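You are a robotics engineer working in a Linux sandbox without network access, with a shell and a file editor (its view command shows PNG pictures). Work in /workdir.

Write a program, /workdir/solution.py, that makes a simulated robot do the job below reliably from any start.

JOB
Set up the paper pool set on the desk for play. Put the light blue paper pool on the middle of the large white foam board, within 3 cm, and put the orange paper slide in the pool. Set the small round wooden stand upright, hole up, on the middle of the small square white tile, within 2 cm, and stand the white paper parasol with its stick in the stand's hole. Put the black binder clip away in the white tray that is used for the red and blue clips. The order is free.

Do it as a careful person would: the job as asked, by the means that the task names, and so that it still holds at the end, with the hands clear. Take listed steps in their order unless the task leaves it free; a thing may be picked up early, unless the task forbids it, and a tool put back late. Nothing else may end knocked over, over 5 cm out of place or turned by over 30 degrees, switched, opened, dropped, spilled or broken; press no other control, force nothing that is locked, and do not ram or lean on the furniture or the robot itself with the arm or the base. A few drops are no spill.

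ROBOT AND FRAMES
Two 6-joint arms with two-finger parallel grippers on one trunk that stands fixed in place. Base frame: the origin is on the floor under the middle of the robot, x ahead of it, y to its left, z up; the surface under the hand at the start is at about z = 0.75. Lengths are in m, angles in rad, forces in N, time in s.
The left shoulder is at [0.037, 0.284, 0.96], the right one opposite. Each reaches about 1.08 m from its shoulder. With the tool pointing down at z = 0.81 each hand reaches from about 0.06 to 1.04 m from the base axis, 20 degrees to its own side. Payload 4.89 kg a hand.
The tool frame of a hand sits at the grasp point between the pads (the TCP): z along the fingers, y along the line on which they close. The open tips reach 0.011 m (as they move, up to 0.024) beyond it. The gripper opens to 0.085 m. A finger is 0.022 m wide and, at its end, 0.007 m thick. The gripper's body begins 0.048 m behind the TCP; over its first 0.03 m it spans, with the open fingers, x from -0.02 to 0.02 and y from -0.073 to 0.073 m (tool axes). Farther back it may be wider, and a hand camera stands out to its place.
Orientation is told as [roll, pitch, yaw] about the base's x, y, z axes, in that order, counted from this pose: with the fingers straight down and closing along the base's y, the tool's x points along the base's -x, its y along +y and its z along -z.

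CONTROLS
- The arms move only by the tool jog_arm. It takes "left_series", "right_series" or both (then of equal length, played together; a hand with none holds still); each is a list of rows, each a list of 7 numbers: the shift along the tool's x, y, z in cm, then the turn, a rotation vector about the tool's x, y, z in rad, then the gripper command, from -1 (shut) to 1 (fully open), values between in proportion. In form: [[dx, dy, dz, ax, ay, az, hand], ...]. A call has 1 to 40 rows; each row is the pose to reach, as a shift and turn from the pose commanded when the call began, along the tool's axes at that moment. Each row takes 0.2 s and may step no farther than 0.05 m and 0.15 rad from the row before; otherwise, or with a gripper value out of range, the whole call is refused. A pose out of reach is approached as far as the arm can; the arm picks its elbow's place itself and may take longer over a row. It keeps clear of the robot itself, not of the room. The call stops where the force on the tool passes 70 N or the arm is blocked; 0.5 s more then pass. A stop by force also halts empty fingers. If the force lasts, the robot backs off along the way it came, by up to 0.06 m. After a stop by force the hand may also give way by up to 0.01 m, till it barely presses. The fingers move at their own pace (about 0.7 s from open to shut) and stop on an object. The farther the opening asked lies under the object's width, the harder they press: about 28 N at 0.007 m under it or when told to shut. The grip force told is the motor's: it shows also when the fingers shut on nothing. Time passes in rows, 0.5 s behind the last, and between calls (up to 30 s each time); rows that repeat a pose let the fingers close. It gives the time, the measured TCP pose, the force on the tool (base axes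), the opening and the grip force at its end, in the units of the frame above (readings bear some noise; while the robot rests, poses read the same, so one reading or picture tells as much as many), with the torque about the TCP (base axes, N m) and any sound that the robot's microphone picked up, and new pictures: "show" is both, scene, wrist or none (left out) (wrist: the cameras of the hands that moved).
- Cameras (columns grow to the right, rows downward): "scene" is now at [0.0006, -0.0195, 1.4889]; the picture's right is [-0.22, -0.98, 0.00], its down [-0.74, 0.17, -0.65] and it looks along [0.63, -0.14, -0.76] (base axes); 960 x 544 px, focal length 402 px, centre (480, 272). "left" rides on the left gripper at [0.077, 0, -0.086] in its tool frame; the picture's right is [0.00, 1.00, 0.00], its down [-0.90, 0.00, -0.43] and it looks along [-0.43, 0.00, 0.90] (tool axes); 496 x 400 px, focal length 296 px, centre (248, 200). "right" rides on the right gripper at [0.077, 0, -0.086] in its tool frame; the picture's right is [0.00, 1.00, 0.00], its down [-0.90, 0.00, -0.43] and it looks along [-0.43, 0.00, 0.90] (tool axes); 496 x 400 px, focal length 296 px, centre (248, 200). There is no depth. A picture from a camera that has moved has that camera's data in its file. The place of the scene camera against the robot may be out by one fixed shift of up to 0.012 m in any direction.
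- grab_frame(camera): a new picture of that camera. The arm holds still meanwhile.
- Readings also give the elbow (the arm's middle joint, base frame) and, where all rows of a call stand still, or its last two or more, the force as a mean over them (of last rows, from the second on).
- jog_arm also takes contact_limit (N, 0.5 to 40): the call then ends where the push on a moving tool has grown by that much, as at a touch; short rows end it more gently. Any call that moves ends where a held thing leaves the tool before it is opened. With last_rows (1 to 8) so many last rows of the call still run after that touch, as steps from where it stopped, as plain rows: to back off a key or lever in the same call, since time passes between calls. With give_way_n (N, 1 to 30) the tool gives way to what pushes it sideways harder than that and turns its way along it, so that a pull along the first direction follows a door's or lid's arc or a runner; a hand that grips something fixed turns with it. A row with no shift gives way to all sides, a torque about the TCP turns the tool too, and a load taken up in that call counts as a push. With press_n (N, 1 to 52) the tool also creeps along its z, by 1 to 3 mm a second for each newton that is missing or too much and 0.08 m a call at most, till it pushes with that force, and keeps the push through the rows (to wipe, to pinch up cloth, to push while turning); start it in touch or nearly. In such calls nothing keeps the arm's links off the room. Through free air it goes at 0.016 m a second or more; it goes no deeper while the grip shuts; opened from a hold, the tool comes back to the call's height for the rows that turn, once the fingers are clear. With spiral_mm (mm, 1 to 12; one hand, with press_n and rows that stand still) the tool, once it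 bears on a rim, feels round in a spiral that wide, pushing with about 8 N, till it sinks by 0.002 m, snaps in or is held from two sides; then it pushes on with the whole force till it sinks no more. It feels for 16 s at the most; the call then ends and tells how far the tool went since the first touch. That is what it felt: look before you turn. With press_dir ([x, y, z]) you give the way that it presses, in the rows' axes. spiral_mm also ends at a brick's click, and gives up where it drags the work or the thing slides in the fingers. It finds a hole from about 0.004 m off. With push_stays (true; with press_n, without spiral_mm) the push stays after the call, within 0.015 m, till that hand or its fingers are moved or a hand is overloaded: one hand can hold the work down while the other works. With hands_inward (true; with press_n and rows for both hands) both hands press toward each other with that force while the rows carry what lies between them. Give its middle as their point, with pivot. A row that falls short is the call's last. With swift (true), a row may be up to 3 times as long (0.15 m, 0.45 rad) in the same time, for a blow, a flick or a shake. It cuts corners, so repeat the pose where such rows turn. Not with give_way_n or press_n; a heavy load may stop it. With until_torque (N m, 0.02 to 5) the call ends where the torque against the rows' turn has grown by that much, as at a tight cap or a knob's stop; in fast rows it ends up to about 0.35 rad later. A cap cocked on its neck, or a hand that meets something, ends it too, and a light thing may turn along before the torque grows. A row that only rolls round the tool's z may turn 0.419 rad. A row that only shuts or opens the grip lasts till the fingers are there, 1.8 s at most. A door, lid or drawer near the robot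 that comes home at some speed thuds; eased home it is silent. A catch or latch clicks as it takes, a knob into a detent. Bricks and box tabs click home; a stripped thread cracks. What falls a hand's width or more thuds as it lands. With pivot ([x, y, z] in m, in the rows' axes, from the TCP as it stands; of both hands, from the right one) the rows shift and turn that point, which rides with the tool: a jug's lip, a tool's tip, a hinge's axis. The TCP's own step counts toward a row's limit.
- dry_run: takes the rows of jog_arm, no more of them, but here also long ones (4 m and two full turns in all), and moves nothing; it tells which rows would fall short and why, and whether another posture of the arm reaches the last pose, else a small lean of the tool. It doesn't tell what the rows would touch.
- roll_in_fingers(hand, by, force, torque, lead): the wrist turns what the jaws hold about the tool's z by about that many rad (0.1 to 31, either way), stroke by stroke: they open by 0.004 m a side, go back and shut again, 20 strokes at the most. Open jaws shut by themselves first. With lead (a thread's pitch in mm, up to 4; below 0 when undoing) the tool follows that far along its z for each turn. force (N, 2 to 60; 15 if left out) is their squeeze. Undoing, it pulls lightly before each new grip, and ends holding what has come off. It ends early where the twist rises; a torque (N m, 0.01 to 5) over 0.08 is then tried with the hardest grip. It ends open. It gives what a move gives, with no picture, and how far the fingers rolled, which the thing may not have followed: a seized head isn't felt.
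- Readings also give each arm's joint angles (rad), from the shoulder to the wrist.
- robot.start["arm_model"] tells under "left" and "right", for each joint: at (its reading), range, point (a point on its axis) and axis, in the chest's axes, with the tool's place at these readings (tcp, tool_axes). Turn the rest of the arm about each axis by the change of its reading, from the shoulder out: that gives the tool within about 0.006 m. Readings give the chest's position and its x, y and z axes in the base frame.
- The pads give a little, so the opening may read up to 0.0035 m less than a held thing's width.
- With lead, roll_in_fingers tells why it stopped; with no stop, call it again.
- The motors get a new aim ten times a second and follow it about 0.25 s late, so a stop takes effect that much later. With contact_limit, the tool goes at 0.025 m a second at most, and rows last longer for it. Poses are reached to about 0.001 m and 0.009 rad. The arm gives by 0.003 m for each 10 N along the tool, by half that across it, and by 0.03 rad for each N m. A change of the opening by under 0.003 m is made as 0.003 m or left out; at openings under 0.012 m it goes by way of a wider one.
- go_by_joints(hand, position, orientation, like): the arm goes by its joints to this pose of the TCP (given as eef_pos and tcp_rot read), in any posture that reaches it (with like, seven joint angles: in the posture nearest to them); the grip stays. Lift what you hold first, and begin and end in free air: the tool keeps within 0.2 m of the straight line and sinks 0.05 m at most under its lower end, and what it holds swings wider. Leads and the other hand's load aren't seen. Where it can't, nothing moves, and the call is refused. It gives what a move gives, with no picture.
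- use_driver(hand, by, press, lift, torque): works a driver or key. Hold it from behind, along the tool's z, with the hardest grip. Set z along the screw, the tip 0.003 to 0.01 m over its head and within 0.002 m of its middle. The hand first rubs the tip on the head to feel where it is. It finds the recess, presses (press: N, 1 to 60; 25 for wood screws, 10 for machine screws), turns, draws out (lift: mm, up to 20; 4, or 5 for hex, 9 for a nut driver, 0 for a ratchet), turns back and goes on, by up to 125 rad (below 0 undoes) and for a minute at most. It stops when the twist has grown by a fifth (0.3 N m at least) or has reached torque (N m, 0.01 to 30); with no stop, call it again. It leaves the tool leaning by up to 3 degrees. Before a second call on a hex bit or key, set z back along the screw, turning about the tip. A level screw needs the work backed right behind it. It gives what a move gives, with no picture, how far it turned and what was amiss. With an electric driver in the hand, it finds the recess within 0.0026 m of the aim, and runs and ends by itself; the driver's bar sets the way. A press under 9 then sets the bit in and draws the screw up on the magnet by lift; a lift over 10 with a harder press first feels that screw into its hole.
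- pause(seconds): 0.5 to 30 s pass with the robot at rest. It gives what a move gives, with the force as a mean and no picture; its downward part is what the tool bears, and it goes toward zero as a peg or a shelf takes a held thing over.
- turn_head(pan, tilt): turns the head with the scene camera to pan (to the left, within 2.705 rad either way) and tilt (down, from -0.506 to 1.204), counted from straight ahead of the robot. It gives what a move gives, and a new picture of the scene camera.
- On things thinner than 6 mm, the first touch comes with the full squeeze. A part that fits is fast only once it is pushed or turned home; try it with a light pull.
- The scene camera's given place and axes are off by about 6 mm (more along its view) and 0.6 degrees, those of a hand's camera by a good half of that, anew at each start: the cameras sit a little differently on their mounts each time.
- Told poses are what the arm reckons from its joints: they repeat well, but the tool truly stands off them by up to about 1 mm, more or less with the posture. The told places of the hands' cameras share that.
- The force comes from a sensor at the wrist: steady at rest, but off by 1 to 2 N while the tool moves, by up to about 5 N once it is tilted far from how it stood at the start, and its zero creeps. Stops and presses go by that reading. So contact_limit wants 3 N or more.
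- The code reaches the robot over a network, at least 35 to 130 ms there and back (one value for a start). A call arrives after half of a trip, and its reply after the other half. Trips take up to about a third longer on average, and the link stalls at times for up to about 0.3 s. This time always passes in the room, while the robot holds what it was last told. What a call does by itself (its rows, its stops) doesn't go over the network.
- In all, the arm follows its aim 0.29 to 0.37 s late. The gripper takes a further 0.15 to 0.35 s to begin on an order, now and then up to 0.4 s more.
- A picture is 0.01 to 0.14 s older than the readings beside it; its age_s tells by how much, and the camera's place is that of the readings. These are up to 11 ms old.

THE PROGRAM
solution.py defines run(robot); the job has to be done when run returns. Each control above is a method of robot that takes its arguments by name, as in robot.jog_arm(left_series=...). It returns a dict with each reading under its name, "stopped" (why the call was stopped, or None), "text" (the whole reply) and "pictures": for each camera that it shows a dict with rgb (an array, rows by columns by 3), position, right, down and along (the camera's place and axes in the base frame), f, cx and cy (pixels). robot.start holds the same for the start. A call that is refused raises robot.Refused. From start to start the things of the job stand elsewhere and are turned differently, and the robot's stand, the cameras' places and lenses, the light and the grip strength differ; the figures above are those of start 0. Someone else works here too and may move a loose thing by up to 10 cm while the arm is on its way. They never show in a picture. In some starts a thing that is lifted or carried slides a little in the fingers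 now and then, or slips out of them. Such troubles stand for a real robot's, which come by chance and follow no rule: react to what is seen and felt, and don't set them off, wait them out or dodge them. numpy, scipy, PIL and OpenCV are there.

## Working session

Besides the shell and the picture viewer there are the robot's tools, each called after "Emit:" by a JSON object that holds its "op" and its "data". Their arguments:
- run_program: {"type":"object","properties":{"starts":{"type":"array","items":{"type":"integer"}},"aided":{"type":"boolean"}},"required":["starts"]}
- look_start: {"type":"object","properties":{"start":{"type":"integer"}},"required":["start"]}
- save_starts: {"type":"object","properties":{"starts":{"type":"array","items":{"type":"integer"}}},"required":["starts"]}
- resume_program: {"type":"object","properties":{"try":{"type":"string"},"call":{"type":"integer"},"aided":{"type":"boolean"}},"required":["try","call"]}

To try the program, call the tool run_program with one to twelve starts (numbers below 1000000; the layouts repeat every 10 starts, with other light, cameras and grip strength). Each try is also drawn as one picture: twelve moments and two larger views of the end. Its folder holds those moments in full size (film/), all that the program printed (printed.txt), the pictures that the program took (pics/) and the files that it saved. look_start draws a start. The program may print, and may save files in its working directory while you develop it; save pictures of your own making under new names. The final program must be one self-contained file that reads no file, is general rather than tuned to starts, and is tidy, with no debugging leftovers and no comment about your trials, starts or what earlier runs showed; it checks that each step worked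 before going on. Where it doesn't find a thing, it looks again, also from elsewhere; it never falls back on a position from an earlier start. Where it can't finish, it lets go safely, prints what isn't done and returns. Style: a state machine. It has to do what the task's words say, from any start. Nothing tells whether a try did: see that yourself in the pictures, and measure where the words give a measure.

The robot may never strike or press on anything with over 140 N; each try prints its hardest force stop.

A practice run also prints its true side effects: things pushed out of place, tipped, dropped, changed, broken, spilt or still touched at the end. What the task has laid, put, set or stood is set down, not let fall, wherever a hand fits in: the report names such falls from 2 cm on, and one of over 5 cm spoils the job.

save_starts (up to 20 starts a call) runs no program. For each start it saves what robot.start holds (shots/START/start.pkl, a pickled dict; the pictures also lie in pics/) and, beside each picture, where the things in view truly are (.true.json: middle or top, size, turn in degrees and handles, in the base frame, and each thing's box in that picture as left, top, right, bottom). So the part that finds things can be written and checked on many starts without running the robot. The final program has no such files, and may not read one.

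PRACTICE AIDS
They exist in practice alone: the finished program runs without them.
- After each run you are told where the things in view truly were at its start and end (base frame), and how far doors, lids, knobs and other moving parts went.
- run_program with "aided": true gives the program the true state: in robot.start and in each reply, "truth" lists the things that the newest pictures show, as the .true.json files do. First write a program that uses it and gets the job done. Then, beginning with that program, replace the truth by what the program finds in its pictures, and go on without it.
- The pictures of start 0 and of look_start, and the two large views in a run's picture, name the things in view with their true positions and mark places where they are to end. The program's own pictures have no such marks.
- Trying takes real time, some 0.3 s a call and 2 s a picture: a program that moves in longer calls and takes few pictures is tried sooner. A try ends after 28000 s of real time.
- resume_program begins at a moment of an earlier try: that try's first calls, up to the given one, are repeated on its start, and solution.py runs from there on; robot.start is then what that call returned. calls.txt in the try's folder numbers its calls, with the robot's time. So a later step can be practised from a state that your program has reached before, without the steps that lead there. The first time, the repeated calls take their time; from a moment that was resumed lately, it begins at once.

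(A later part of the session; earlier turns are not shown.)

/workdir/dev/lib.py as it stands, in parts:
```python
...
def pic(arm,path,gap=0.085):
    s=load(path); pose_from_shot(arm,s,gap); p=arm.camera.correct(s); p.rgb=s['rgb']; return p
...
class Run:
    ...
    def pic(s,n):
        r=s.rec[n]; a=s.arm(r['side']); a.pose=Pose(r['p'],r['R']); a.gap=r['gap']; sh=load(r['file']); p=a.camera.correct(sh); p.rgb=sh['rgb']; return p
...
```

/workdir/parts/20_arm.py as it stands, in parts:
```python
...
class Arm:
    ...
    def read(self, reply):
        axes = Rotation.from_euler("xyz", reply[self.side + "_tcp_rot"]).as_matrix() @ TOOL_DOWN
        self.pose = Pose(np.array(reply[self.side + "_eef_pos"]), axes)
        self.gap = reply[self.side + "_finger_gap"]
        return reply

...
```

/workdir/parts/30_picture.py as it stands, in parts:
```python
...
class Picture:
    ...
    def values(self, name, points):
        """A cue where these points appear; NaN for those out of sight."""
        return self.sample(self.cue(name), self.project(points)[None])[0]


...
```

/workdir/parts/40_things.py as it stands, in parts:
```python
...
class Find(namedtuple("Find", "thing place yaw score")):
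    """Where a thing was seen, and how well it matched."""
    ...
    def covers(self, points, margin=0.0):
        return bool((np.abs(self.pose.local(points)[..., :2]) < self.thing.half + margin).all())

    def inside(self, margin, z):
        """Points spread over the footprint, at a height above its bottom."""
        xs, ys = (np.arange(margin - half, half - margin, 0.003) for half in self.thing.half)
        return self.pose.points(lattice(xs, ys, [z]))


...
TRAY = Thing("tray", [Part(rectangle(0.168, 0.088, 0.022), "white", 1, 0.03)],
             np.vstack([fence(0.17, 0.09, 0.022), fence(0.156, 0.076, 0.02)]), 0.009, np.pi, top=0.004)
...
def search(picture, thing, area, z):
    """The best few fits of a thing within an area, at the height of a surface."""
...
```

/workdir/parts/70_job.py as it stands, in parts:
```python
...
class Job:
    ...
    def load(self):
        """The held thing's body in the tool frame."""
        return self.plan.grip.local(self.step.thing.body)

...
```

```bash
cd /workdir; cat parts/65_insert.py parts/70_job.py; cat dev/spy.py dev/drop.py dev/build.sh
```

```text
# ---------------------------------------------------------------- the parasol into its hole

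class Insertion:
    """One arm holds the parasol over the hole; the other's camera guides it from two sides."""

    def __init__(self, holder, watcher, grip, stand):
        self.holder, self.watcher, self.stand = holder, watcher, stand
        self.parasol = Pose(grip.local(LYING.p), grip.R.T @ LYING.R)    # its foot, in the tool frame
        self.mouth = stand + STAND_HEIGHT * UP
        self.headings = self.choose_headings()
        self.heading = None

    def view(self, heading):
        return viewpoint(self.mouth + 0.015 * UP, heading, 0.215, 0.62, slant=0.38)

    def choose_headings(self):
        """Two lines of sight about square to each other and well away from the holding hand."""
        direct = heading_of(self.mouth - self.watcher.shoulder)
        held_from = heading_of(self.holder.pose.R[:, 2])
        usable = [heading for heading in direct + np.linspace(-1.2, 1.2, 25)
                  if self.watcher.reaches(self.view(heading)) and np.cos(heading - held_from) < 0.15]
        pairs = [(a, b) for a in usable for b in usable if b - a > 0.6]
        if not pairs:
            raise Trouble("the other camera cannot get a view of the hole")
        return list(min(pairs, key=lambda pair: abs(pair[1] - pair[0] - 1.4) + abs(np.mean(pair) - direct) / 2))

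    def look_from(self, heading):
        if self.heading is None:
            self.watcher.travel(self.view(heading).backed(0.04))
            self.watcher.move(self.view(heading))
        elif heading != self.heading:
            self.watcher.move(*[self.view(h) for h in np.linspace(self.heading, heading, 6)], step=0.04)
        self.heading = heading
        return self.watcher.camera.take()

    def stand_shift(self, picture):
        axes, shift, fit = sight(picture, [STAND_TOP, HOLE], self.stand, 0.009)
        if fit < 0.25:
            raise Trouble("the stand is no longer where it was seen")
        return shift @ axes

    def offset(self, pictures, parts, reach):
        """How far parts of the parasol are from where they are believed to be, told against the stand."""
        parasol = self.holder.pose @ self.parasol
        parts = posed(parts, Pose(np.zeros(3), parasol.R))
        rows, shifts = [], []
        for picture, bias in pictures:
            axes, shift, fit = sight(picture, parts, parasol.p + bias, reach)
            if fit < 0.2:
                raise Trouble("the parasol is not seen in the fingers")
            rows.append(axes * [[1.0], [0.3]])
            shifts.append(shift * [1.0, 0.3])
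        return np.linalg.lstsq(np.vstack(rows), np.hstack(shifts), rcond=None)[0]

    def measure(self):
        """Find how the parasol sits in the fingers; returns how far its foot was out."""
        self.headings.sort(key=lambda heading: heading != self.heading)
        pictures = [self.look_from(heading) for heading in self.headings]
        pictures = [(picture, self.stand_shift(picture)) for picture in pictures]
        believed = self.holder.pose @ self.parasol
        foot = self.offset(pictures, [SLEEVE, STICK_END], 0.014)
        top = self.offset(pictures, [CANOPY, FINIAL], 0.022)
        tilt = Rotation.from_rotvec(np.cross(believed.R[:, 2], top - foot) / 0.1).as_matrix()
        hand = self.holder.pose
        self.parasol = Pose(hand.local(believed.p + foot), hand.R.T @ tilt @ believed.R)
        return np.linalg.norm(foot[:2])

    def above_hole(self, height):
        """The tool pose that has the parasol's foot at a height over the mouth.

        The parasol is set as upright as the wrist's room above the desk allows.
        """
        hand = self.holder.pose
        lean = np.cross(hand.R @ self.parasol.R[:, 2], UP)
        angle = np.linalg.norm(lean)
        for left in (0.0, 0.04, 0.08):
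            axes = turn(lean, angle - left) @ hand.R if angle > max(left, 0.04) else hand.R
            pose = Pose(self.mouth + height * UP - axes @ self.parasol.p, axes)
            if self.holder.reaches(pose.shifted(-(height + HOLE_DEPTH) * UP)):
                return pose
        raise Trouble("the parasol sits too far askew in the fingers")

    def align(self, height):
        for _ in range(4):
            goal = self.above_hole(height)
            if np.linalg.norm((self.holder.pose @ self.parasol).p - self.mouth - height * UP) < 0.0006:
                break
            self.holder.move(goal, step=0.01)

    def run(self):
        self.measure()
        for _ in range(5):
            self.align(0.005)
            if self.measure() > 0.003:
                continue
            self.align(0.002)
            left = self.holder.feel(self.holder.pose.shifted(-HOLE_DEPTH * UP), step=0.0025)
            self.stand_shift(self.watcher.camera.take())
            if left < 0.008:
                return
            self.holder.move(self.holder.pose.shifted((HOLE_DEPTH - left + 0.004) * UP), step=0.008)
        raise Trouble("the stick did not go into the hole")


# ---------------------------------------------------------------- the state machine

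class State(Enum):
    SURVEY = auto()
    NEXT_STEP = auto()
    INSPECT = auto()
    PICK = auto()
    CARRY = auto()
    SET_DOWN = auto()
    INSERT = auto()
    RELEASE = auto()
    RECOVER = auto()
    FINISH = auto()
    END = auto()


class Job:
    """Each state is a method of the same name that returns the next state."""

    OVERVIEW = [(0.52, -0.25), (0.8, -0.22), (0.8, 0.15), (0.52, 0.15)]
    MORE_VIEWS = [(0.66, -0.05), (0.45, -0.05), (0.9, -0.03), (0.66, -0.42),
                  (0.45, -0.45), (0.88, -0.35), (0.66, 0.33), (0.88, 0.28)]
    ASIDES = (0.0, 0.9, -0.9)       # glare or a shadow may spoil the view from one side
    MAX_TRIES = 7

    def __init__(self, robot):
        self.robot = robot
        self.arms = [Arm(robot, "left"), Arm(robot, "right")]
        self.arm = None             # the arm that is out over the desk
        self.desk = Desk()
        self.queue = []             # the steps still to inspect in this round
        self.changed = True         # whether a thing was handled in this round
        self.placed = set()         # the steps whose things were let go at their goals
        self.done = set()
        self.tries = Counter()
        self.step = None
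        self.plan = None            # set while the fingers are at a thing
        self.origin = None          # the tool pose at which the held thing was taken
        self.relay = False          # whether the held thing only goes to a better place for picking

    def run(self):
        state = State.SURVEY
        while state is not State.END:
            try:
                state = getattr(self, state.name.lower())()
            except (Trouble, self.robot.Refused) as trouble:
                print(f"{state.name}: {trouble}")
                state = {State.RECOVER: State.FINISH, State.FINISH: State.END}.get(state, State.RECOVER)
        for step in STEPS:
            print("done:" if step in self.done else "NOT done:", step.words)

    # ------------------------------------------------------------ looking

    def other(self, arm):
        return self.arms[arm is self.arms[0]]

    def use(self, arm):
        """Make room for an arm by parking the other one."""
        if arm is not self.arm:
            self.other(arm).park()
            self.arm = arm
        return arm

    def look_at(self, place, distance, lean=0.0, aside=0.0):
        """A picture of a place, by the arm that is out if it reaches it well."""
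        views = []
        for arm in self.arms:
            heading = heading_of(place - arm.shoulder) + aside
            for more in (0.0, 0.15, 0.3, 0.45, 0.6):
                pose = viewpoint(place, heading, distance + 0.1 * max(0, more - 0.2), lean + more)
                if arm.reaches(pose, spare=0.05):
                    views.append((more + 0.3 * arm.stretch(pose) + 0.25 * (arm is not self.arm), arm, pose))
        if not views:
            raise Trouble("a place is out of the cameras' reach")
        _, arm, pose = min(views, key=lambda view: view[0])
        self.use(arm).jaws_aim = FULL_GAP
        arm.travel(pose)
        return arm.camera.take()

    def overview(self, spot):
        return self.look_at(np.array([*spot, DESK]), 0.36)

    def guesses(self, thing):
        """Places where a thing may be: the last known one, then what a search of the desk shows."""
        spots = self.OVERVIEW + self.MORE_VIEWS
        if thing in self.desk.finds:
            last = self.desk.finds[thing].place
            spots = sorted(spots, key=lambda spot: apart(spot, last))
            yield last
        for spot in spots:
            find = self.desk.spot(self.overview(spot), thing)
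            if find:
                yield find.place

    def locate(self, thing, lean=0.0, first=0):
        """Find a thing and have it in the middle of a close picture, which is returned."""
        distance = max(0.25 + 0.07 * lean, 2.4 * thing.radius)
        for place in self.guesses(thing):
            for turn_count, aside in enumerate(np.roll(self.ASIDES, -first)):
                picture = self.look_at(place, distance, max(lean, abs(aside) / 6), aside)
                find = self.desk.spot(picture, thing, place)
                if find and apart(find.place, place) < 0.06 and self.desk.trusts(find):
                    self.desk.note(picture, find)
                    return picture
                if find:
                    place = find.place
                elif turn_count:
                    break
        self.desk.finds.pop(thing, None)
        raise Trouble(f"the {thing.name} was not found")

    def still_there(self, thing, needed):
        """Fit a thing anew from where the hand is; it must be where it was."""
        was = self.desk.finds[thing]
        find = refine(self.arm.camera.take(), thing, was.place, was.yaw, 0.006, 0.12, needed)
        if find.score < 0.25:
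            raise Trouble(f"the {thing.name} is no longer where it was seen")
        return find

    def base_is_there(self, load):
        """Whether the base still shows where it was seen, as far as the load lets it be seen."""
        base = self.desk.finds[self.step.base]
        picture = self.arm.camera.take()
        picture.hide(load)
        values = picture.values("pale", base.inside(0.008, base.thing.top))
        return (values < 0.3).sum() < 0.4 * (~np.isnan(values)).sum() + 20

    def holds(self):
        low, high = self.step.held
        return low < self.arm.gap < high

    # ------------------------------------------------------------ states

    def survey(self):
        """Get a first idea of where everything is."""
        for spot in self.OVERVIEW:
            picture = self.overview(spot)
            for thing in THINGS:
                find, known = self.desk.spot(picture, thing), self.desk.finds.get(thing)
                if find and (not known or find.score > known.score):
                    self.desk.note(picture, find)
        return State.NEXT_STEP

    def next_step(self):
        """Go round all the steps until a whole round finds nothing to do."""
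        if not self.queue:
            if not self.changed:
                return State.FINISH
            self.queue, self.changed = list(STEPS), False
        self.step = self.queue[0]
        if self.tries[self.step] > self.MAX_TRIES:
            self.queue.pop(0)
            return State.NEXT_STEP
        return State.INSPECT

    def inspect(self):
        """Look at the step's base, and see whether its thing is in place."""
        step = self.step
        self.done.discard(step)
        self.tries[step] += 1
        lean = 0.45 if step.base in (TILE, STAND) else 0.0
        views = range(len(self.ASIDES) if step in self.placed else 1)
        if any(step.is_done(self.desk, self.locate(step.base, lean, view)) for view in views):
            self.done.add(step)
            self.tries[step] -= 1
        elif self.tries[step] <= self.MAX_TRIES and not (step.thing is STAND and PARASOL in self.desk.fixtures):
            return State.PICK
        self.queue.pop(0)
        return State.NEXT_STEP

    def choose_plan(self):
        """Straight to the goal if an arm can do that, else by way of a free spot on the desk."""
        step = self.step
        start, goals = self.desk.finds[step.thing].pose, step.goals(self.desk)
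        posts = self.desk.posts(without=step.thing)

        def plan_for(origin, ends):
            return best_plan(step, origin, ends, posts, self.arms, self.arm)

        plan = plan_for(start, goals)
        self.relay = plan is None
        for spot in self.desk.free_spots(step.thing)[:4] if self.relay else ():
            halts = [Pose(spot, turn(UP, yaw)) for yaw in around(8)]
            plan = plan or plan_for(start, [halt for halt in halts if plan_for(halt, goals)])
        if not plan:
            raise Trouble(f"no arm can move the {step.thing.name} from where it is")
        return plan

    def pick(self):
        """Go down to the thing in stages, with a look at each, and grip it."""
        thing = self.step.thing
        self.placed.discard(self.step)
        self.locate(thing)
        plan = self.choose_plan()
        arm = self.use(plan.arm)
        arm.jaws_aim = self.step.opening
        arm.travel((self.desk.finds[thing].pose @ plan.grip).backed(HOVER))
        self.desk.finds[thing] = self.still_there(thing, 0.5)
        grasp = self.desk.finds[thing].pose @ plan.grip
        self.plan, self.changed = plan, True
        for pose in (grasp.backed(0.03), grasp):
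            if arm.feel(pose) > 0.004:
                raise Trouble(f"the fingers met something on the way to the {thing.name}")
            self.still_there(thing, 0.15)
        arm.jaws(0.0)
        if not self.holds():
            raise Trouble(f"the jaws did not take the {thing.name}")
        self.origin = arm.pose
        return State.CARRY

    def load(self):
        """The held thing's body in the tool frame."""
        return self.plan.grip.local(self.step.thing.body)

    def carry_to(self, pose):
        points = np.vstack([hand_body(self.arm.gap), self.load()])
        posts = self.desk.posts(without=self.step.thing)
        stops = carry_stops(self.arm, points, pose, posts)
        self.arm.move(stops[0], step=0.015)
        self.arm.move(*stops[1:], step=0.025)
        if not self.holds():
            raise Trouble(f"the {self.step.thing.name} has left the fingers")

    def carry(self):
        self.carry_to(self.plan.goal @ self.plan.grip)
        if self.relay:
            return State.SET_DOWN
        if self.step.thing is PARASOL:
            return State.INSERT
        if not self.base_is_there(self.arm.pose.points(self.load())):
            raise Trouble(f"the {self.step.base.name} is no longer where it was seen")
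        return State.SET_DOWN

    def set_down(self):
        if self.arm.feel((self.plan.goal @ self.plan.grip).shifted(-self.step.press * UP)) > 0.014:
            raise Trouble(f"the {self.step.thing.name} met something above its place")
        if not self.relay:
            self.placed.add(self.step)
        return State.RELEASE

    def insert(self):
        Insertion(self.arm, self.other(self.arm), self.plan.grip, self.desk.finds[STAND].place).run()
        self.placed.add(self.step)
        return State.RELEASE

    def release(self):
        """Open the jaws and draw them back along the fingers, though never downward."""
        arm, thing = self.arm, self.step.thing
        if thing in self.desk.finds:
            place = arm.pose.points(self.plan.grip.local(np.zeros(3)))
            place[2] = self.desk.floor(thing, place)
            yaw = heading_of(arm.pose.R @ self.plan.grip.R[0])
            self.desk.finds[thing] = self.desk.finds[thing]._replace(place=place, yaw=yaw)
        self.plan = self.origin = None
        arm.jaws(max(self.step.opening, arm.jaws_aim, arm.gap + 0.008 * (arm.jaws_aim == 0)))
        back = -arm.pose.R[:, 2]
        arm.move(arm.pose.shifted(0.075 * unit(back * [1, 1, 0]) if back[2] < 0.5 else 0.04 * back))
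        self.other(arm).park()
        return State.NEXT_STEP

    def recover(self):
        """Put back what is still held, clear the hands and take the step up again."""
        if self.step is None:
            return State.NEXT_STEP
        if self.step.thing is PARASOL and self.queue[:1] == [self.step]:
            self.queue.insert(0, STEPS[STEPS.index(self.step) - 1])
        if not self.plan:
            return State.NEXT_STEP
        self.other(self.arm).park()
        if self.origin and self.holds():
            try:
                self.carry_to(self.origin)
                self.arm.feel(self.origin)
            except Trouble as trouble:
                print(f"RECOVER: {trouble}")
        return State.RELEASE

    def finish(self):
        """Let go safely of anything still held, and take both hands away."""
        if self.plan:
            if self.holds():
                self.arm.feel(self.arm.pose.shifted((DESK - self.arm.pose.p[2]) * UP))
            self.release()
        for arm in self.arms:
            arm.park()
        return State.END


def run(robot):
    Job(robot).run()


# ================= dev logging =================
import pickle as _pk, time as _tm
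_LOG=open('log.txt','w'); _REC=[]; _S={'n':0,'clock':0,'truth':[]}
def _log(*a):
    print('%6.1f'%_S['clock'],*a,file=_LOG); _LOG.flush()
_NM={BOARD:'foam base board',TILE:'drip tile',TRAY:'clip tray',POOL:'paper pool',SLIDE:'paper slide',CLIP:'binder clip',STAND:'wooden parasol stand',PARASOL:'paper parasol'}
def _err(f):
    if f is None: return 'none'
    s='%s %.2f (%.3f %.3f %.3f) %4.0f'%(f.thing.name,f.score,*f.place,np.degrees(f.yaw))
    c=[t for t in _S['truth'] if t['name']==_NM[f.thing] and 'centre' in t]
    if c:
        q=f.pose.points(np.array([-0.028,0,0])) if f.thing is PARASOL else f.pose.points(np.array([0.006,0,0])) if f.thing is SLIDE else f.place
        t=min(c,key=lambda t:apart(t['centre'],q)); e=(q-t['centre'])*1000
        s+=' err %.0f %.0f'%(e[0],e[1])
        if f.thing in (CLIP,POOL): s+=' yawerr %.0f'%((np.degrees(f.yaw)-t['yaw'])%360-180)
    return s
class _W:
    def __init__(s,robot): s.r=robot; s.start=robot.start; s.Refused=robot.Refused; _pk.dump({k:v for k,v in robot.start.items()},open('start.pkl','wb'))
    def __getattr__(s,n):
        f=getattr(s.r,n)
        def g(**k):
            r=f(**k); _S['n']+=1; _S['clock']=r.get('clock',_S['clock'])
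            if n=='grab_frame': _S['truth']=r.get('truth',[])
            if n=='jog_arm':
                h='left' if 'left_series' in k else 'right'
                ex=[l for l in r['text'].split('\n') if any(w in l.lower() for w in ('sound','short','heard'))]
                if r['stopped'] or ex or 'contact_limit' in k or len(k[h+'_series'])==1:
                    _log('      jog#%d'%_S['n'],h,len(k[h+'_series']),r[h+'_eef_pos'],'gap',r[h+'_finger_gap'],r[h+'_grip_force'],'F',r[h+'_ft_force'],r['stopped'] or '',ex or '')
            return r
        return g
def _wrap(owner,name,after=None,before=None):
    f=owner[name] if isinstance(owner,dict) else getattr(owner,name)
    def g(*a,**k):
        if before: before(*a,**k)
        try: r=f(*a,**k)
        except Trouble as e:
            if before: _log('  TROUBLE',name,e)
            raise
        if after: after(r,*a,**k)
        return r
    if isinstance(owner,dict): owner[name]=g
    else: setattr(owner,name,g)
for _s in State:
    if _s is not State.END: _wrap(Job,_s.name.lower(),before=lambda j,_n=_s.name:_n=='NEXT_STEP' or _log(_n,j.step.thing.name if j.step else ''))
def _took(r,c):
    _REC.append(dict(n=_S['n'],side=c.arm.side,p=c.arm.pose.p,R=c.arm.pose.R,gap=c.arm.gap,truth=_S['truth'],finds={k.name:tuple(v[1:]) for k,v in _S['job'].desk.finds.items()}))
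    _pk.dump(_REC,open('rec.pkl','wb')); _log('   pic %03d_%s'%(_S['n'],c.arm.side))
_wrap(HandCamera,'take',_took)
_wrap(Desk,'spot',lambda r,d,p,t,*a,**k:(r or a) and _log('     spot',t.name if r is None else '',_err(r)))
_wrap(Job,'still_there',lambda r,*a:_log('     still',_err(r)))
_wrap(Job,'choose_plan',lambda r,j:_log('     plan',r.arm.side,'cost %.2f'%r.cost,'goal',r.goal.p.round(3),'relay' if j.relay else ''))
_wrap(Job,'base_is_there',lambda r,*a:_log('     base there',r))
_wrap(globals(),'carry_stops',lambda r,a,*x:_log('     lift %.3f'%(r[0].p[2]-a.pose.p[2])))
_wrap(globals(),'sight',lambda r,p,parts,*a:_log('     sight',parts[0].cue,(r[1]*1000).round(1),'%.2f'%r[2]))
_wrap(Insertion,'offset',lambda r,*a:_log('     offset',(r*1000).round(1)))
_wrap(Arm,'feel',lambda r,*a,**k:_log('     feel left %.1f'%(r*1000)))
def run(robot):
    np.set_printoptions(suppress=True)
    t0=_tm.time(); job=_S['job']=Job(_W(robot)); _log('cam shifts',[(a.camera.shift*1000).round(1) for a in job.arms]); job.run(); _log('END real %.0f s, calls %d'%(_tm.time()-t0,_S['n']))

# ================= dev: let each thing go once in mid-carry =================
_dropped=set(); _carry0=Job.carry_to
def _carry(self,pose):
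    th=self.step.thing
    if th in _dropped or th is POOL: return _carry0(self,pose)
    _dropped.add(th); rng=np.random.default_rng(int(abs(self.arm.pose.p[0])*1e5))
    arm=self.arm; points=np.vstack([hand_body(arm.gap),self.load()])
    stops=carry_stops(arm,points,pose,self.desk.posts(without=th)); arm.move(stops[0],step=0.015)
    path=arm.path([arm.pose,*stops[1:]],0.025); f=rng.uniform(0.15,0.95); k=max(1,int(f*len(path)))
    arm.play(path[:k]); arm.jaws(self.step.opening+0.004); _log('  DROP',th.name,'at %.2f'%f,arm.pose.p.round(3))
    raise Trouble('test drop')
Job.carry_to=_carry
Job.MAX_TRIES=3
#!/bin/bash
cd /workdir; cat parts/[0-7]*.py > solution.py; [ "$1" = dev ] && cat dev/spy.py >> solution.py; python -m py_compile solution.py && wc -l solution.py
```

```bash
cd /workdir; ls; ls -d runs/* tries/* 2>/dev/null | head -50; cat dev/lib.py | head -80; cat dev/plan.py; cat dev/sub.py
```

```text
__pycache__
dev
old
parts
pics
runs
shots
solution.py
start0
tools_m.py
view
runs/002_start0
runs/003_start0
runs/004_start0
runs/005_start0
runs/006_start0
runs/007_start101
runs/007_start204
runs/007_start308
runs/008_start1002
runs/008_start1003
runs/008_start1005
runs/008_start1006
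runs/008_start1007
runs/008_start1009
runs/008_start1010
runs/008_start1021
runs/008_start1034
runs/008_start1048
runs/009_start2000
runs/009_start2001
runs/009_start2002
runs/009_start2004
runs/009_start2007
runs/009_start2008
import sys, json, glob, os, pickle, time
for f in sorted(glob.glob('parts/[0-7]*.py')): exec(compile(open(f).read(),f,'exec'))
np.set_printoptions(precision=4,suppress=True,linewidth=200)
def load(path):
    c=json.load(open(path+'.json')); c['rgb']=cv2.imread(path+'.png')[:,:,::-1].copy(); return c
class Rb:
    Refused=KeyError
    def __init__(s,n): s.start=pickle.load(open(f'shots/{n}/start.pkl' if isinstance(n,int) else n,'rb'))
def pose_from_shot(arm,shot,gap):
    r,d,a=(np.array(shot[k]) for k in('right','down','along'))
    x=-0.902*d-0.431*a; z=-0.431*d+0.902*a
    R=np.column_stack([unit(x),unit(r),unit(z)]); arm.pose=Pose(np.array(shot['position'])-R@np.array([0.0765,0,-0.0857]),R); arm.gap=gap
def pic(arm,path,gap=0.085):
    s=load(path); pose_from_shot(arm,s,gap); p=arm.camera.correct(s); p.rgb=s['rgb']; return p
NAMES={'foam base board':BOARD,'drip tile':TILE,'clip tray':TRAY,'paper pool':POOL,'paper slide':SLIDE,'binder clip':CLIP,'wooden parasol stand':STAND,'paper parasol':PARASOL}
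def truths(s):
    T={}
    for k in (s,(s+10)%20):
      for c in('scene','left','right'):
        for t in json.load(open(f'shots/{k}/pics/000_{c}.true.json'))['things']:
            if 'centre' not in t and 'top' not in t: continue
            p=np.array(t.get('centre',t.get('top')))
            if t['name'] in NAMES and not(t['name']=='binder clip' and p[2]>.76):
                th=NAMES[t['name']]; yaw=np.radians(t.get('yaw',-23.4)); p[2]=DESK
                if th is PARASOL: yaw=0.467; p=p+0.028*level(yaw)
                if th is SLIDE: p=p-0.006*level(yaw)
                if th is CLIP: yaw+=np.pi
                T[th]=Find(th,p,yaw,1)
    return T
def draw(p,finds,path,sc=2,parts=None):
    im=cv2.resize(p.rgb[:,:,::-1].copy(),None,fx=sc,fy=sc,interpolation=cv2.INTER_CUBIC)
    for f in finds:
        if f is None: continue
        for part in f.thing.parts:
            px=(p.project(f.pose.points(part.corners))+0.5)*sc-0.5
            cv2.polylines(im,[cv2.convexHull((px*16).astype(np.int32))],True,(0,255,0),1,cv2.LINE_AA,4)
        cv2.putText(im,'%s %.2f'%(f.thing.name,f.score),tuple(int(v) for v in px.min(0)),0,0.5,(0,255,255),1)
    if path: cv2.imwrite(path,im)
    return im
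class Run:
    def __init__(s,name):
        s.dir=glob.glob(f'runs/{name}*')[0]; s.rec={r['n']:r for r in pickle.load(open(s.dir+'/rec.pkl','rb'))}
        fs=sorted((f[:-4] for f in glob.glob(s.dir+'/pics/*.png') if '/000_' not in f),key=lambda f:int(f.split('/')[-1].split('_')[0]))
        for r,f in zip(s.rec.values(),fs): r['file']=f
        s._arms={}
    def arm(s,side):
        if side not in s._arms: s._arms[side]=Arm(Rb(s.dir+'/start.pkl'),side)
        return s._arms[side]
    def pic(s,n):
        r=s.rec[n]; a=s.arm(r['side']); a.pose=Pose(r['p'],r['R']); a.gap=r['gap']; sh=load(r['file']); p=a.camera.correct(sh); p.rgb=sh['rgb']; return p
    def desk(s,n):
        d=Desk(); by={t.name:t for t in THINGS}; d.finds={by[k]:Find(by[k],*v) for k,v in s.rec[n]['finds'].items()}; return d
def sheet(ims,cols,path='view/a.png'):
    ims=list(ims)
    while len(ims)%cols: ims.append(ims[0]*0)
    cv2.imwrite(path,np.vstack([np.hstack(ims[i:i+cols]) for i in range(0,len(ims),cols)]))
def label(im,t): cv2.putText(im,t,(4,14),0,0.5,(0,255,0),1); return im
exec(open('dev/lib.py').read())
rng=np.random.default_rng(int(sys.argv[1]) if len(sys.argv)>1 else 0); jit=float(sys.argv[2]) if len(sys.argv)>2 else 0
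for s in range(10):
    rb=Rb(s); J=Job(rb); T=truths(s); J.desk.finds=dict(T); J.arm=J.arms[0]
    tr=T[TRAY].pose
    J.desk.fixtures[TRAY]=np.vstack([(tr@Pose(np.array([x,0,0.004]),turn(UP,np.radians(a)))).points(fence(0.019,0.032,0.02)) for x,a in((-0.055,14),(0.025,-21))])
    print('layout',s)
    for step in STEPS:
        J.step=step; t0=time.time()
        if jit:
            f=J.desk.finds[step.thing]
            for _ in range(99):
                g=f._replace(place=f.place+jit*level(rng.uniform(0,7)),yaw=f.yaw+(rng.uniform(0,7) if len(sys.argv)>3 else 0))
                if clearance(g.body*[1,1,0],J.desk.posts(without=step.thing))>0.012 and J.desk.floor(g.thing,g.place)==DESK: break
            J.desk.finds[step.thing]=g
        for again in range(3):
            try: pl=J.choose_plan()
            except Trouble as e: print('   FAIL',e,J.desk.finds[step.thing][1:3]); break
            a=pl.arm; J.arm=a; J.plan=pl
            pick=J.desk.finds[step.thing].pose@pl.grip; put=pl.goal@pl.grip; a.pose=pick
            posts=J.desk.posts(without=step.thing); hand=hand_body(step.opening); t1=time.time()
            st=carry_stops(a,np.vstack([hand_body(0.002),J.load()]),put,posts)
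            bad=sum(not a.reaches(p,0) for p in a.path(st,0.02))
            extra=''
            if step.thing is PARASOL and not J.relay:
                a.pose=st[-1]
                try: I=Insertion(a,J.other(a),pl.grip,J.desk.finds[STAND].place); extra='H %.0f views %s'%(np.degrees(heading_of(put.R[:,2])),np.degrees(I.headings).round())+' outer %s inner %s sw %.2f'%(a.posture(put)[1].round(2),a.posture(put)[2].round(2),a.posture(put)[0][2])
                except Trouble as e: extra=str(e)
            print('  %-10s %-5s cost %.2f lean %2.0f twist %5.2f>%5.2f clr %3.0f %3.0f lift %.3f bend %.2f bad %d t %.1f %.1f %s'%(step.thing.name,a.side,pl.cost,np.degrees(np.arccos(-pick.R[2,2])),a.twist(pick),a.twist(put),1000*clearance(pick.points(hand),posts),1000*clearance(put.points(hand),posts),st[0].p[2]-pick.p[2],apart(st[1].p,(st[0].p+st[2].p)/2),bad,t1-t0,time.time()-t1,'RELAY' if J.relay else ''),extra)
            J.desk.finds[step.thing]=Find(step.thing,pl.goal.p,heading_of(pl.goal.R[:,0]),1)
            if not J.relay: break
def sub(f,a,b):
    import glob
    f=glob.glob(f'/workdir/parts/{f}*')[0] if not '/' in f else f
    s=open(f).read(); assert s.count(a)==1,(f,s.count(a),a); open(f,'w').write(s.replace(a,b))
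```

```bash
cd /workdir; grep -H "TROUBLE" runs/007*/log.txt runs/008*/log.txt; for d in runs/007* runs/008*; do echo $d; cat $d/printed.txt | head -5; done 2>/dev/null | grep -v "^done"; ls runs/008_start1048
```

```text
runs/007_start308/log.txt:  51.6   TROUBLE carry the left arm did not arrive: stopped in row 7 (left hand): the held thing left the tool; the commanded pose is now the measured one
runs/007_start308/log.txt: 293.7   TROUBLE pick the parasol is no longer where it was seen
runs/008_start1002/log.txt:  51.1   TROUBLE carry the left arm did not arrive: stopped in row 6 (left hand): the held thing left the tool; the commanded pose is now the measured one
runs/008_start1010/log.txt:  38.0   TROUBLE pick the pool is no longer where it was seen
runs/008_start1021/log.txt: 314.0   TROUBLE insert the stick did not go into the hole
runs/008_start1034/log.txt:  41.2   TROUBLE pick the pool is no longer where it was seen
runs/008_start1048/log.txt:  42.6   TROUBLE pick the pool is no longer where it was seen
runs/007_start101
runs/007_start204
runs/007_start308
CARRY: the left arm did not arrive: stopped in row 7 (left hand): the held thing left the tool; the commanded pose is now the measured one
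PICK: the parasol is no longer where it was seen
runs/008_start1002
CARRY: the left arm did not arrive: stopped in row 6 (left hand): the held thing left the tool; the commanded pose is now the measured one
runs/008_start1003
runs/008_start1005
runs/008_start1006
runs/008_start1007
runs/008_start1009
runs/008_start1010
PICK: the pool is no longer where it was seen
runs/008_start1021
INSERT: the stick did not go into the hole
runs/008_start1034
PICK: the pool is no longer where it was seen
runs/008_start1048
PICK: the pool is no longer where it was seen
calls.txt
film
film.png
log.txt
pics
printed.txt
rec.pkl
solution.py
start.pkl
```

```bash
cd /workdir; grep -v "jog#" runs/007_start308/log.txt | awk '$1>215' | head -90; for d in runs/007* runs/008*; do echo $d $(grep -c "PICK stand" $d/log.txt) $(grep -c "PICK pool" $d/log.txt) $(grep -c "PICK slide" $d/log.txt) $(grep -c "PICK black" $d/log.txt) $(grep -c "PICK parasol" $d/log.txt); done
```

```text
 215.3 INSPECT stand
 224.7    pic 117_left
 224.7      spot  tile 0.78 (0.595 -0.251 0.750)    8 err 1 3
 224.7      spot  stand 0.88 (0.596 -0.250 0.756)    0 err 2 1
 224.7 INSPECT parasol
 224.7    pic 118_left
 224.7      spot  stand 0.89 (0.596 -0.250 0.756)    0 err 2 1
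 224.7      sight canopy [-8.4  5. ] 0.07
 224.7 PICK parasol
 235.6    pic 121_right
 235.6      spot parasol none
 240.3    pic 123_right
 240.3      spot parasol none
 245.2    pic 125_right
 245.2      spot  parasol 0.36 (0.885 -0.113 0.750)   28 err -2 -0
 248.7    pic 127_right
 248.7      spot parasol none
 252.9    pic 129_right
 252.9      spot parasol none
 257.6    pic 131_right
 257.6      spot  parasol 0.39 (0.887 -0.114 0.750)   29 err 1 -1
 261.0    pic 133_right
 261.0      spot parasol none
 265.6    pic 135_right
 265.6      spot parasol none
 270.2    pic 137_right
 274.9    pic 139_right
 274.9      spot  parasol 0.45 (0.881 -0.107 0.750)   34 err -4 3
 279.0    pic 141_right
 279.0      spot parasol none
 283.7    pic 143_right
 283.7      spot  parasol 0.38 (0.886 -0.114 0.750)   27 err -1 -0
 283.7      plan right cost 1.93 goal [ 0.607 -0.218  0.854] 
 293.7    pic 146_right
 293.7   TROUBLE pick the parasol is no longer where it was seen
 293.7 RECOVER parasol
 293.7 INSPECT stand
 309.0    pic 150_left
 309.0      spot  tile 0.77 (0.594 -0.251 0.750)    9 err 0 3
 309.0      spot  stand 0.89 (0.595 -0.250 0.756)    0 err 1 1
 309.0 INSPECT parasol
 309.0    pic 151_left
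 309.0      spot  stand 0.90 (0.595 -0.250 0.756)    0 err 1 1
 309.0      sight canopy [-10.2   4. ] 0.06
 309.0 PICK parasol
 319.6    pic 154_right
 319.6      spot  parasol 0.45 (0.886 -0.115 0.750)   27 err -1 -2
 319.6      plan right cost 1.92 goal [ 0.607 -0.218  0.854] 
 328.2    pic 157_right
 328.2      still parasol 0.30 (0.886 -0.114 0.750)   27 err -2 -1
 330.7      feel left 0.7
 330.7    pic 159_right
 330.7      still parasol 0.42 (0.885 -0.114 0.750)   27 err -2 -1
 333.1      feel left 0.6
 333.1    pic 161_right
 333.1      still parasol 0.57 (0.885 -0.115 0.750)   27 err -2 -1
 335.6 CARRY parasol
 335.6      lift 0.020
 348.5 INSERT parasol
 355.7    pic 169_left
 362.3    pic 171_left
 362.3      sight beech [-0.9  0.6] 0.77
 362.3      sight beech [ 0.2 -0.1] 0.78
 362.3      sight lilac [1.6 5.5] 0.65
 362.3      sight lilac [8.2 1. ] 0.68
 362.3      offset [-2.6 -7.8  1.4]
 362.3      sight canopy [-0.6  0.5] 0.39
 362.3      sight canopy [-3.5 -3. ] 0.52
 362.3      offset [ 1.   3.3 -1. ]
 366.6    pic 173_left
 373.2    pic 175_left
 373.2      sight beech [ 0.4 -0.1] 0.73
 373.2      sight beech [-1.   0.5] 0.72
 373.2      sight lilac [ 1.2 -0.1] 0.71
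 373.2      sight lilac [ 0.4 -0.5] 0.71
 373.2      offset [-0.5 -1.1 -0.7]
 373.2      sight canopy [ 0.6 -0.7] 0.55
 373.2      sight canopy [ 0.  -2.9] 0.48
 373.2      offset [-0.1 -0.6 -2. ]
 380.7      feel left 0.6
 380.7    pic 180_left
 380.7      sight beech [-1.1 -0.8] 0.54
 380.7 RELEASE parasol
 393.9 INSPECT parasol
 407.0    pic 187_left
 407.0      spot  stand 0.79 (0.595 -0.249 0.756)    0 err 1 2
 407.0      sight canopy [-8.2 -9.5] 0.47
 407.0 INSPECT pool
 410.3    pic 189_left
 410.3      spot  foam board 0.64 (0.532 0.152 0.750)   90 err 2 2
runs/007_start101 1 1 1 1 1
runs/007_start204 1 1 1 1 1
runs/007_start308 1 2 1 1 2
runs/008_start1002 1 2 1 1 1
runs/008_start1003 1 1 1 1 1
runs/008_start1005 1 1 1 1 1
runs/008_start1006 1 1 1 1 1
runs/008_start1007 1 1 1 1 1
runs/008_start1009 1 1 1 1 1
runs/008_start1010 1 2 1 1 1
runs/008_start1021 1 1 1 1 2
runs/008_start1034 1 2 1 1 1
runs/008_start1048 1 2 1 1 1
```

```bash
cd /workdir; cat > dev/jumps.py <<'E'
import pickle,glob,sys,numpy as np
for d in sorted(sum([glob.glob('runs/'+a+'*') for a in sys.argv[1:]],[])):
    last={}; out=[]
    for r in pickle.load(open(d+'/rec.pkl','rb')):
        seen={}
        for t in r['truth']:
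            p=t.get('centre',t.get('top'))
            if p is not None: seen.setdefault(t['name'],[]).append(np.array(p))
        for k,v in seen.items():
            if k=='binder clip' or len(v)>1: continue
            if k in last and np.linalg.norm(v[0][:2]-last[k][:2])>0.015: out.append('%s@%d %.0fmm'%(k,r['n'],1000*np.linalg.norm(v[0][:2]-last[k][:2])))
            last[k]=v[0]
    print(d,'; '.join(out))
E
python dev/jumps.py 007 008
```

```text
runs/007_start101 paper swim ring@10 70mm; paper pool@25 396mm; paper swim ring@35 305mm; paper slide@46 259mm; paper swim ring@52 305mm; black binder clip upper wire@71 583mm; black binder clip jaw@71 599mm; black binder clip lower wire@71 573mm; coloured pencil@84 73mm; wooden parasol stand@95 144mm; parasol stand hole@95 144mm; paper swim ring@104 305mm; paper parasol@118 203mm; coloured pencil@118 17mm; craft paper sheet@135 170mm
runs/007_start204 paper pool@25 247mm; paper swim ring@33 305mm; paper slide@46 223mm; black binder clip upper wire@68 472mm; black binder clip jaw@68 486mm; black binder clip lower wire@68 463mm; wooden parasol stand@89 240mm; parasol stand hole@89 240mm; paper parasol@114 422mm; paper swim ring@135 305mm
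runs/007_start308 paper pool@29 61mm; paper pool@44 250mm; paper slide@65 223mm; black binder clip upper wire@87 297mm; black binder clip jaw@87 295mm; black binder clip lower wire@87 299mm; wooden parasol stand@110 107mm; parasol stand hole@110 107mm; craft paper sheet@137 170mm; paper parasol@169 298mm; craft paper sheet@191 170mm
runs/008_start1002 paper swim ring@12 70mm; paper pool@29 48mm; paper pool@42 341mm; paper swim ring@50 305mm; paper slide@63 252mm; black binder clip upper wire@85 526mm; black binder clip jaw@85 535mm; black binder clip lower wire@85 519mm; wooden parasol stand@107 306mm; parasol stand hole@107 306mm; paper parasol@132 424mm; paper swim ring@132 239mm; paper swim ring@153 70mm
runs/008_start1003 paper swim ring@10 70mm; paper pool@25 403mm; paper swim ring@35 305mm; paper slide@46 255mm; black binder clip upper wire@69 602mm; black binder clip jaw@69 609mm; black binder clip lower wire@69 598mm; wooden parasol stand@92 178mm; parasol stand hole@92 177mm; paper parasol@118 202mm
runs/008_start1005 paper pool@25 326mm; paper swim ring@35 305mm; paper slide@46 255mm; black binder clip upper wire@68 209mm; black binder clip jaw@68 209mm; black binder clip lower wire@68 210mm; wooden parasol stand@89 147mm; parasol stand hole@89 147mm; paper parasol@112 144mm
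runs/008_start1006 paper pool@25 404mm; paper swim ring@35 305mm; paper slide@46 261mm; black binder clip upper wire@68 290mm; black binder clip jaw@68 292mm; black binder clip lower wire@68 290mm; paper swim ring@76 239mm; paper swim ring@78 239mm; wooden parasol stand@89 225mm; parasol stand hole@89 225mm; paper swim ring@95 239mm; paper swim ring@98 239mm; paper parasol@112 221mm
runs/008_start1007 paper pool@25 285mm; paper swim ring@35 305mm; paper slide@46 261mm; black binder clip upper wire@68 266mm; black binder clip jaw@68 283mm; black binder clip lower wire@68 257mm; wooden parasol stand@89 210mm; parasol stand hole@89 210mm; paper parasol@112 196mm; craft paper sheet@130 170mm
runs/008_start1009 paper pool@25 282mm; paper swim ring@33 305mm; paper slide@46 252mm; black binder clip upper wire@68 260mm; black binder clip jaw@68 250mm; black binder clip lower wire@68 266mm; paper swim ring@76 239mm; wooden parasol stand@89 130mm; parasol stand hole@89 130mm; paper swim ring@89 239mm; paper swim ring@95 239mm; paper swim ring@98 239mm; paper parasol@112 265mm; paper swim ring@112 239mm; craft paper sheet@132 170mm; paper swim ring@132 239mm
runs/008_start1010 paper pool@16 64mm; paper pool@18 16mm; paper pool@33 375mm; paper swim ring@43 305mm; paper slide@54 222mm; black binder clip upper wire@76 414mm; black binder clip jaw@76 403mm; black binder clip lower wire@76 422mm; wooden parasol stand@97 180mm; parasol stand hole@97 181mm; paper parasol@121 176mm
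runs/008_start1021 paper swim ring@10 70mm; paper pool@25 396mm; paper swim ring@35 305mm; paper slide@46 260mm; paper swim ring@52 305mm; black binder clip upper wire@69 581mm; black binder clip jaw@69 598mm; black binder clip lower wire@69 571mm; wooden parasol stand@90 147mm; parasol stand hole@90 147mm; paper swim ring@99 305mm; paper parasol@113 210mm; paper parasol@175 206mm; paper parasol@192 206mm; craft paper sheet@209 170mm
runs/008_start1034 paper pool@18 84mm; paper pool@38 328mm; paper swim ring@46 305mm; paper slide@59 259mm; black binder clip upper wire@81 473mm; black binder clip jaw@81 487mm; black binder clip lower wire@81 464mm; wooden parasol stand@102 242mm; parasol stand hole@102 242mm; paper parasol@127 430mm; paper swim ring@148 305mm; paper swim ring@150 305mm
runs/008_start1048 paper pool@18 85mm; paper pool@38 222mm; paper slide@59 224mm; black binder clip upper wire@81 296mm; black binder clip jaw@81 294mm; black binder clip lower wire@81 298mm; wooden parasol stand@104 106mm; parasol stand hole@104 106mm; paper parasol@130 294mm; craft paper sheet@148 170mm
```

```bash
cd /workdir; python dev/jumps.py 009 006 | tr ';' '\n' | grep -E "runs|wooden" | sed 's/ paper.*//' | tr '\n' ' '; echo; grep -H "spot  stand" runs/00[78]*/log.txt | awk '{print $1,$2,$5,$6,$7,$8}' | awk '{k=$1; if(k!=p){printf "\n%s ",k; p=k}; printf "%s:%s,%s ",$2,$4,$5}' | cut -c1-330
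```

```text
runs/006_start0 runs/009_start2000  wooden parasol stand@133 128mm  wooden parasol stand@146 54mm runs/009_start2001  wooden parasol stand@135 70mm  wooden parasol stand@139 78mm  wooden parasol stand@156 130mm runs/009_start2002  wooden parasol stand@135 234mm  wooden parasol stand@148 74mm runs/009_start2004  wooden parasol stand@180 215mm  wooden parasol stand@193 27mm runs/009_start2007  wooden parasol stand@180 70mm  wooden parasol stand@193 141mm runs/009_start2008  wooden parasol stand@141 22mm 

runs/007_start101/log.txt: 7.3:(0.730,-0.307 12.6:(0.729,-0.306 178.1:(0.729,-0.306 202.8:(0.667,-0.175 202.8:(0.667,-0.175 279.4:(0.667,-0.175 292.4:(0.667,-0.175 292.4:(0.667,-0.175 
runs/007_start204/log.txt: 6.7:(0.736,-0.056 12.3:(0.735,-0.055 23.4:(0.737,-0.057 28.7:(0.741,-0.058 149.6:(0.736,-0.057 174.5:(0.500,-0.089 174.5:(0.500,-0.089 269.7:(0.500,-0.089 281.5:(0.500,-0.089 281.5:(0.500,-0.089 
runs/007_start308/log.txt: 6.9:(0.652,-0.157 12.6:(0.650,-0.160 187.0:(0.652,-0.159 224.7:(0.596,-0.250 224.7:(0.596,-0.250 309.0:(0.595,-0.250 309.0:(0.595,-0.250 407.0:(0.595,-0.249 418.5:(0.595,-0.250 418.5:(0.595,-0.250 
runs/008_start1002/log.txt: 7.0:(0.731,-0.014 13.0:(0.731,-0.014 23.6:(0.735,-0.016 28.7:(0.737,-0.018 184.5:(0.734,-0.017 210.5:(0.441,-0.101 210.5:(0.441,-0.101 309.2:(0.441,-0.101 331.4:(0.440,-0.100 331.4:(0.440,-0.100 
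runs/008_start1003/log.txt: 7.1:(0.722,-0.273 12.9:(0.721,-0.274 162.4:(0.722,-0.273 192.8:(0.674,-0.102 197.4:(0.675,-0.102 271.9:(0.674,-0.102 289.9:(0.674,-0.102 294.5:(0.674,-0.103 
runs/008_start1005/log.txt: 12.8:(0.791,-0.346 142.9:(0.790,-0.344 165.9:(0.772,-0.197 165.9:(0.772,-0.198 241.7:(0.771,-0.198 252.4:(0.772,-0.198 252.4:(0.771,-0.198 
runs/008_start1006/log.txt: 7.1:(0.738,-0.064 13.0:(0.738,-0.065 24.2:(0.739,-0.067 29.1:(0.738,-0.066 149.1:(0.739,-0.068 174.9:(0.667,-0.281 174.9:(0.667,-0.281 256.0:(0.667,-0.280 269.3:(0.668,-0.280 269.3:(0.667,-0.280 
runs/008_start1007/log.txt: 13.8:(0.753,-0.332 156.1:(0.754,-0.332 181.8:(0.746,-0.123 181.8:(0.746,-0.123 259.2:(0.746,-0.123 272.2:(0.746,-0.123 272.2:(0.746,-0.123 
runs/008_start1009/log.txt: 7.4:(0.755,-0.306 13.1:(0.755,-0.308 143.3:(0.755,-0.307 166.5:(0.648,-0.231 166.5:(0.648,-0.231 248.7:(0.648,-0.231 260.8:(0.648,-0.231 260.8:(0.648,-0.231 
runs/008_start1010/log.txt: 6.5:(0.713,-0.094 12.4:(0.712,-0.095 23.2:(0.711,-0.095 27.9:(0.711,-0.093 160.4:(0.711,-0.095 183.6:(0.759,-0.269 183.6:(0.759,-0.269 259.9:(0.759,-0.269 272.8:(0.759,-0.268 272.8:(0.759,-0.269 
runs/008_start1021/log.txt: 7.8:(0.730,-0.306 13.8:(0.730,-0.306 159.9:(0.730,-0.306 184.2:(0.660,-0.177 184.2:(0.660,-0.176 343.0:(0.660,-0.176 343.0:(0.660,-0.176 418.4:(0.661,-0.177 431.1:(0.661,-0.177 431.1:(0.661,-0.177 
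runs/008_start1034/log.txt: 7.0:(0.733,-0.058 13.3:(0.733,-0.057 24.2:(0.735,-0.057 29.2:(0.735,-0.054 169.6:(0.733,-0.056 195.2:(0.493,-0.086 195.2:(0.493,-0.086 291.2:(0.493,-0.086 303.0:(0.493,-0.087 303.0:(0.493,-0.087 
runs/008_start1048/log.txt: 7.3:(0.651,-0.160 12.9:(0.650,-0.161 179.1:(0.652,-0.159 217.6:(0.595,-0.248 217.6:(0.595,-0.248 306.8:(0.594,-0.250 326.3:(0.595,-0.248 326.3:(0.595,-0.248 
```

```bash
cd /workdir; cat > dev/t5.py <<'E'
exec(open('dev/lib.py').read())
import re
from multiprocessing import Pool as MP
def one(d):
    R=Run(d); out=[]; n=None
    for l in open(R.dir+'/log.txt'):
        m=re.search(r'pic (\d+)_',l)
        if m: n=int(m.group(1))
        m=re.search(r'spot  tray (\S+) \((\S+) (\S+) (\S+)\) +(\S+)',l)
        if m and R.rec[n]['p'][2]>0.85 and n>12:
            tray=Find(TRAY,np.array([float(m.group(k)) for k in(2,3,4)]),np.radians(float(m.group(5))),1)
            p=R.pic(n); pts=tray.inside(0.008,0.012); v=p.values('black',pts)
            cl=[t for t in R.rec[n]['truth'] if t['name']=='black binder clip jaw']
            c=np.array(cl[0].get('centre',cl[0].get('top'))) if cl else None
            inn=c is not None and tray.covers(c)
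            out.append('%d:%s%d/%d'%(n,'IN' if inn else 'no',(v>0.5).sum(),(v>0.8).sum()))
    return d+' '+' '.join(out)
ds=[d.split('/')[1] for d in sorted(glob.glob('runs/00[789]*'))]
with MP(4) as P:
    for s in P.map(one,ds): print(s)
E
nproc; python dev/t5.py
```

```text
2
007_start101 54:no0/0 57:no1/0 78:IN71/63 139:IN74/66
007_start204 54:no6/0 74:IN73/62 139:IN77/61
007_start308 73:no4/0 93:IN72/66 193:IN70/61
008_start1002 72:no4/0 91:IN83/69 158:IN84/68
008_start1003 55:no3/0 75:IN66/61 139:IN66/61
008_start1005 54:no1/0 74:IN79/58 134:IN82/60
008_start1006 55:no3/0 74:IN70/60 134:IN67/59
008_start1007 55:no2/0 74:IN69/58 134:IN67/56
008_start1009 55:no26/2 74:IN104/67 136:IN103/67
008_start1010 63:no1/0 82:IN61/60 142:IN61/60
008_start1021 55:no9/0 75:IN84/63 213:IN86/62
008_start1034 67:no1/0 87:IN68/63 152:IN69/62
008_start1048 67:no1/0 87:IN65/57 152:IN64/57
009_start2000 74:no3/0 93:no1/0 112:IN64/60 215:IN65/60
009_start2001 74:no10/0 95:no8/0 114:IN82/65 190:IN79/65
009_start2002 74:no2/0 94:no0/0 113:IN64/56 252:IN64/56
009_start2004 73:no1/0 92:IN28/3 116:IN25/11 159:IN43/28
009_start2007 74:no1/0 93:no1/0 125:no1/0 159:no1/0
009_start2008 73:no2/0 93:no1/0 105:no0/0 117:no0/0
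```

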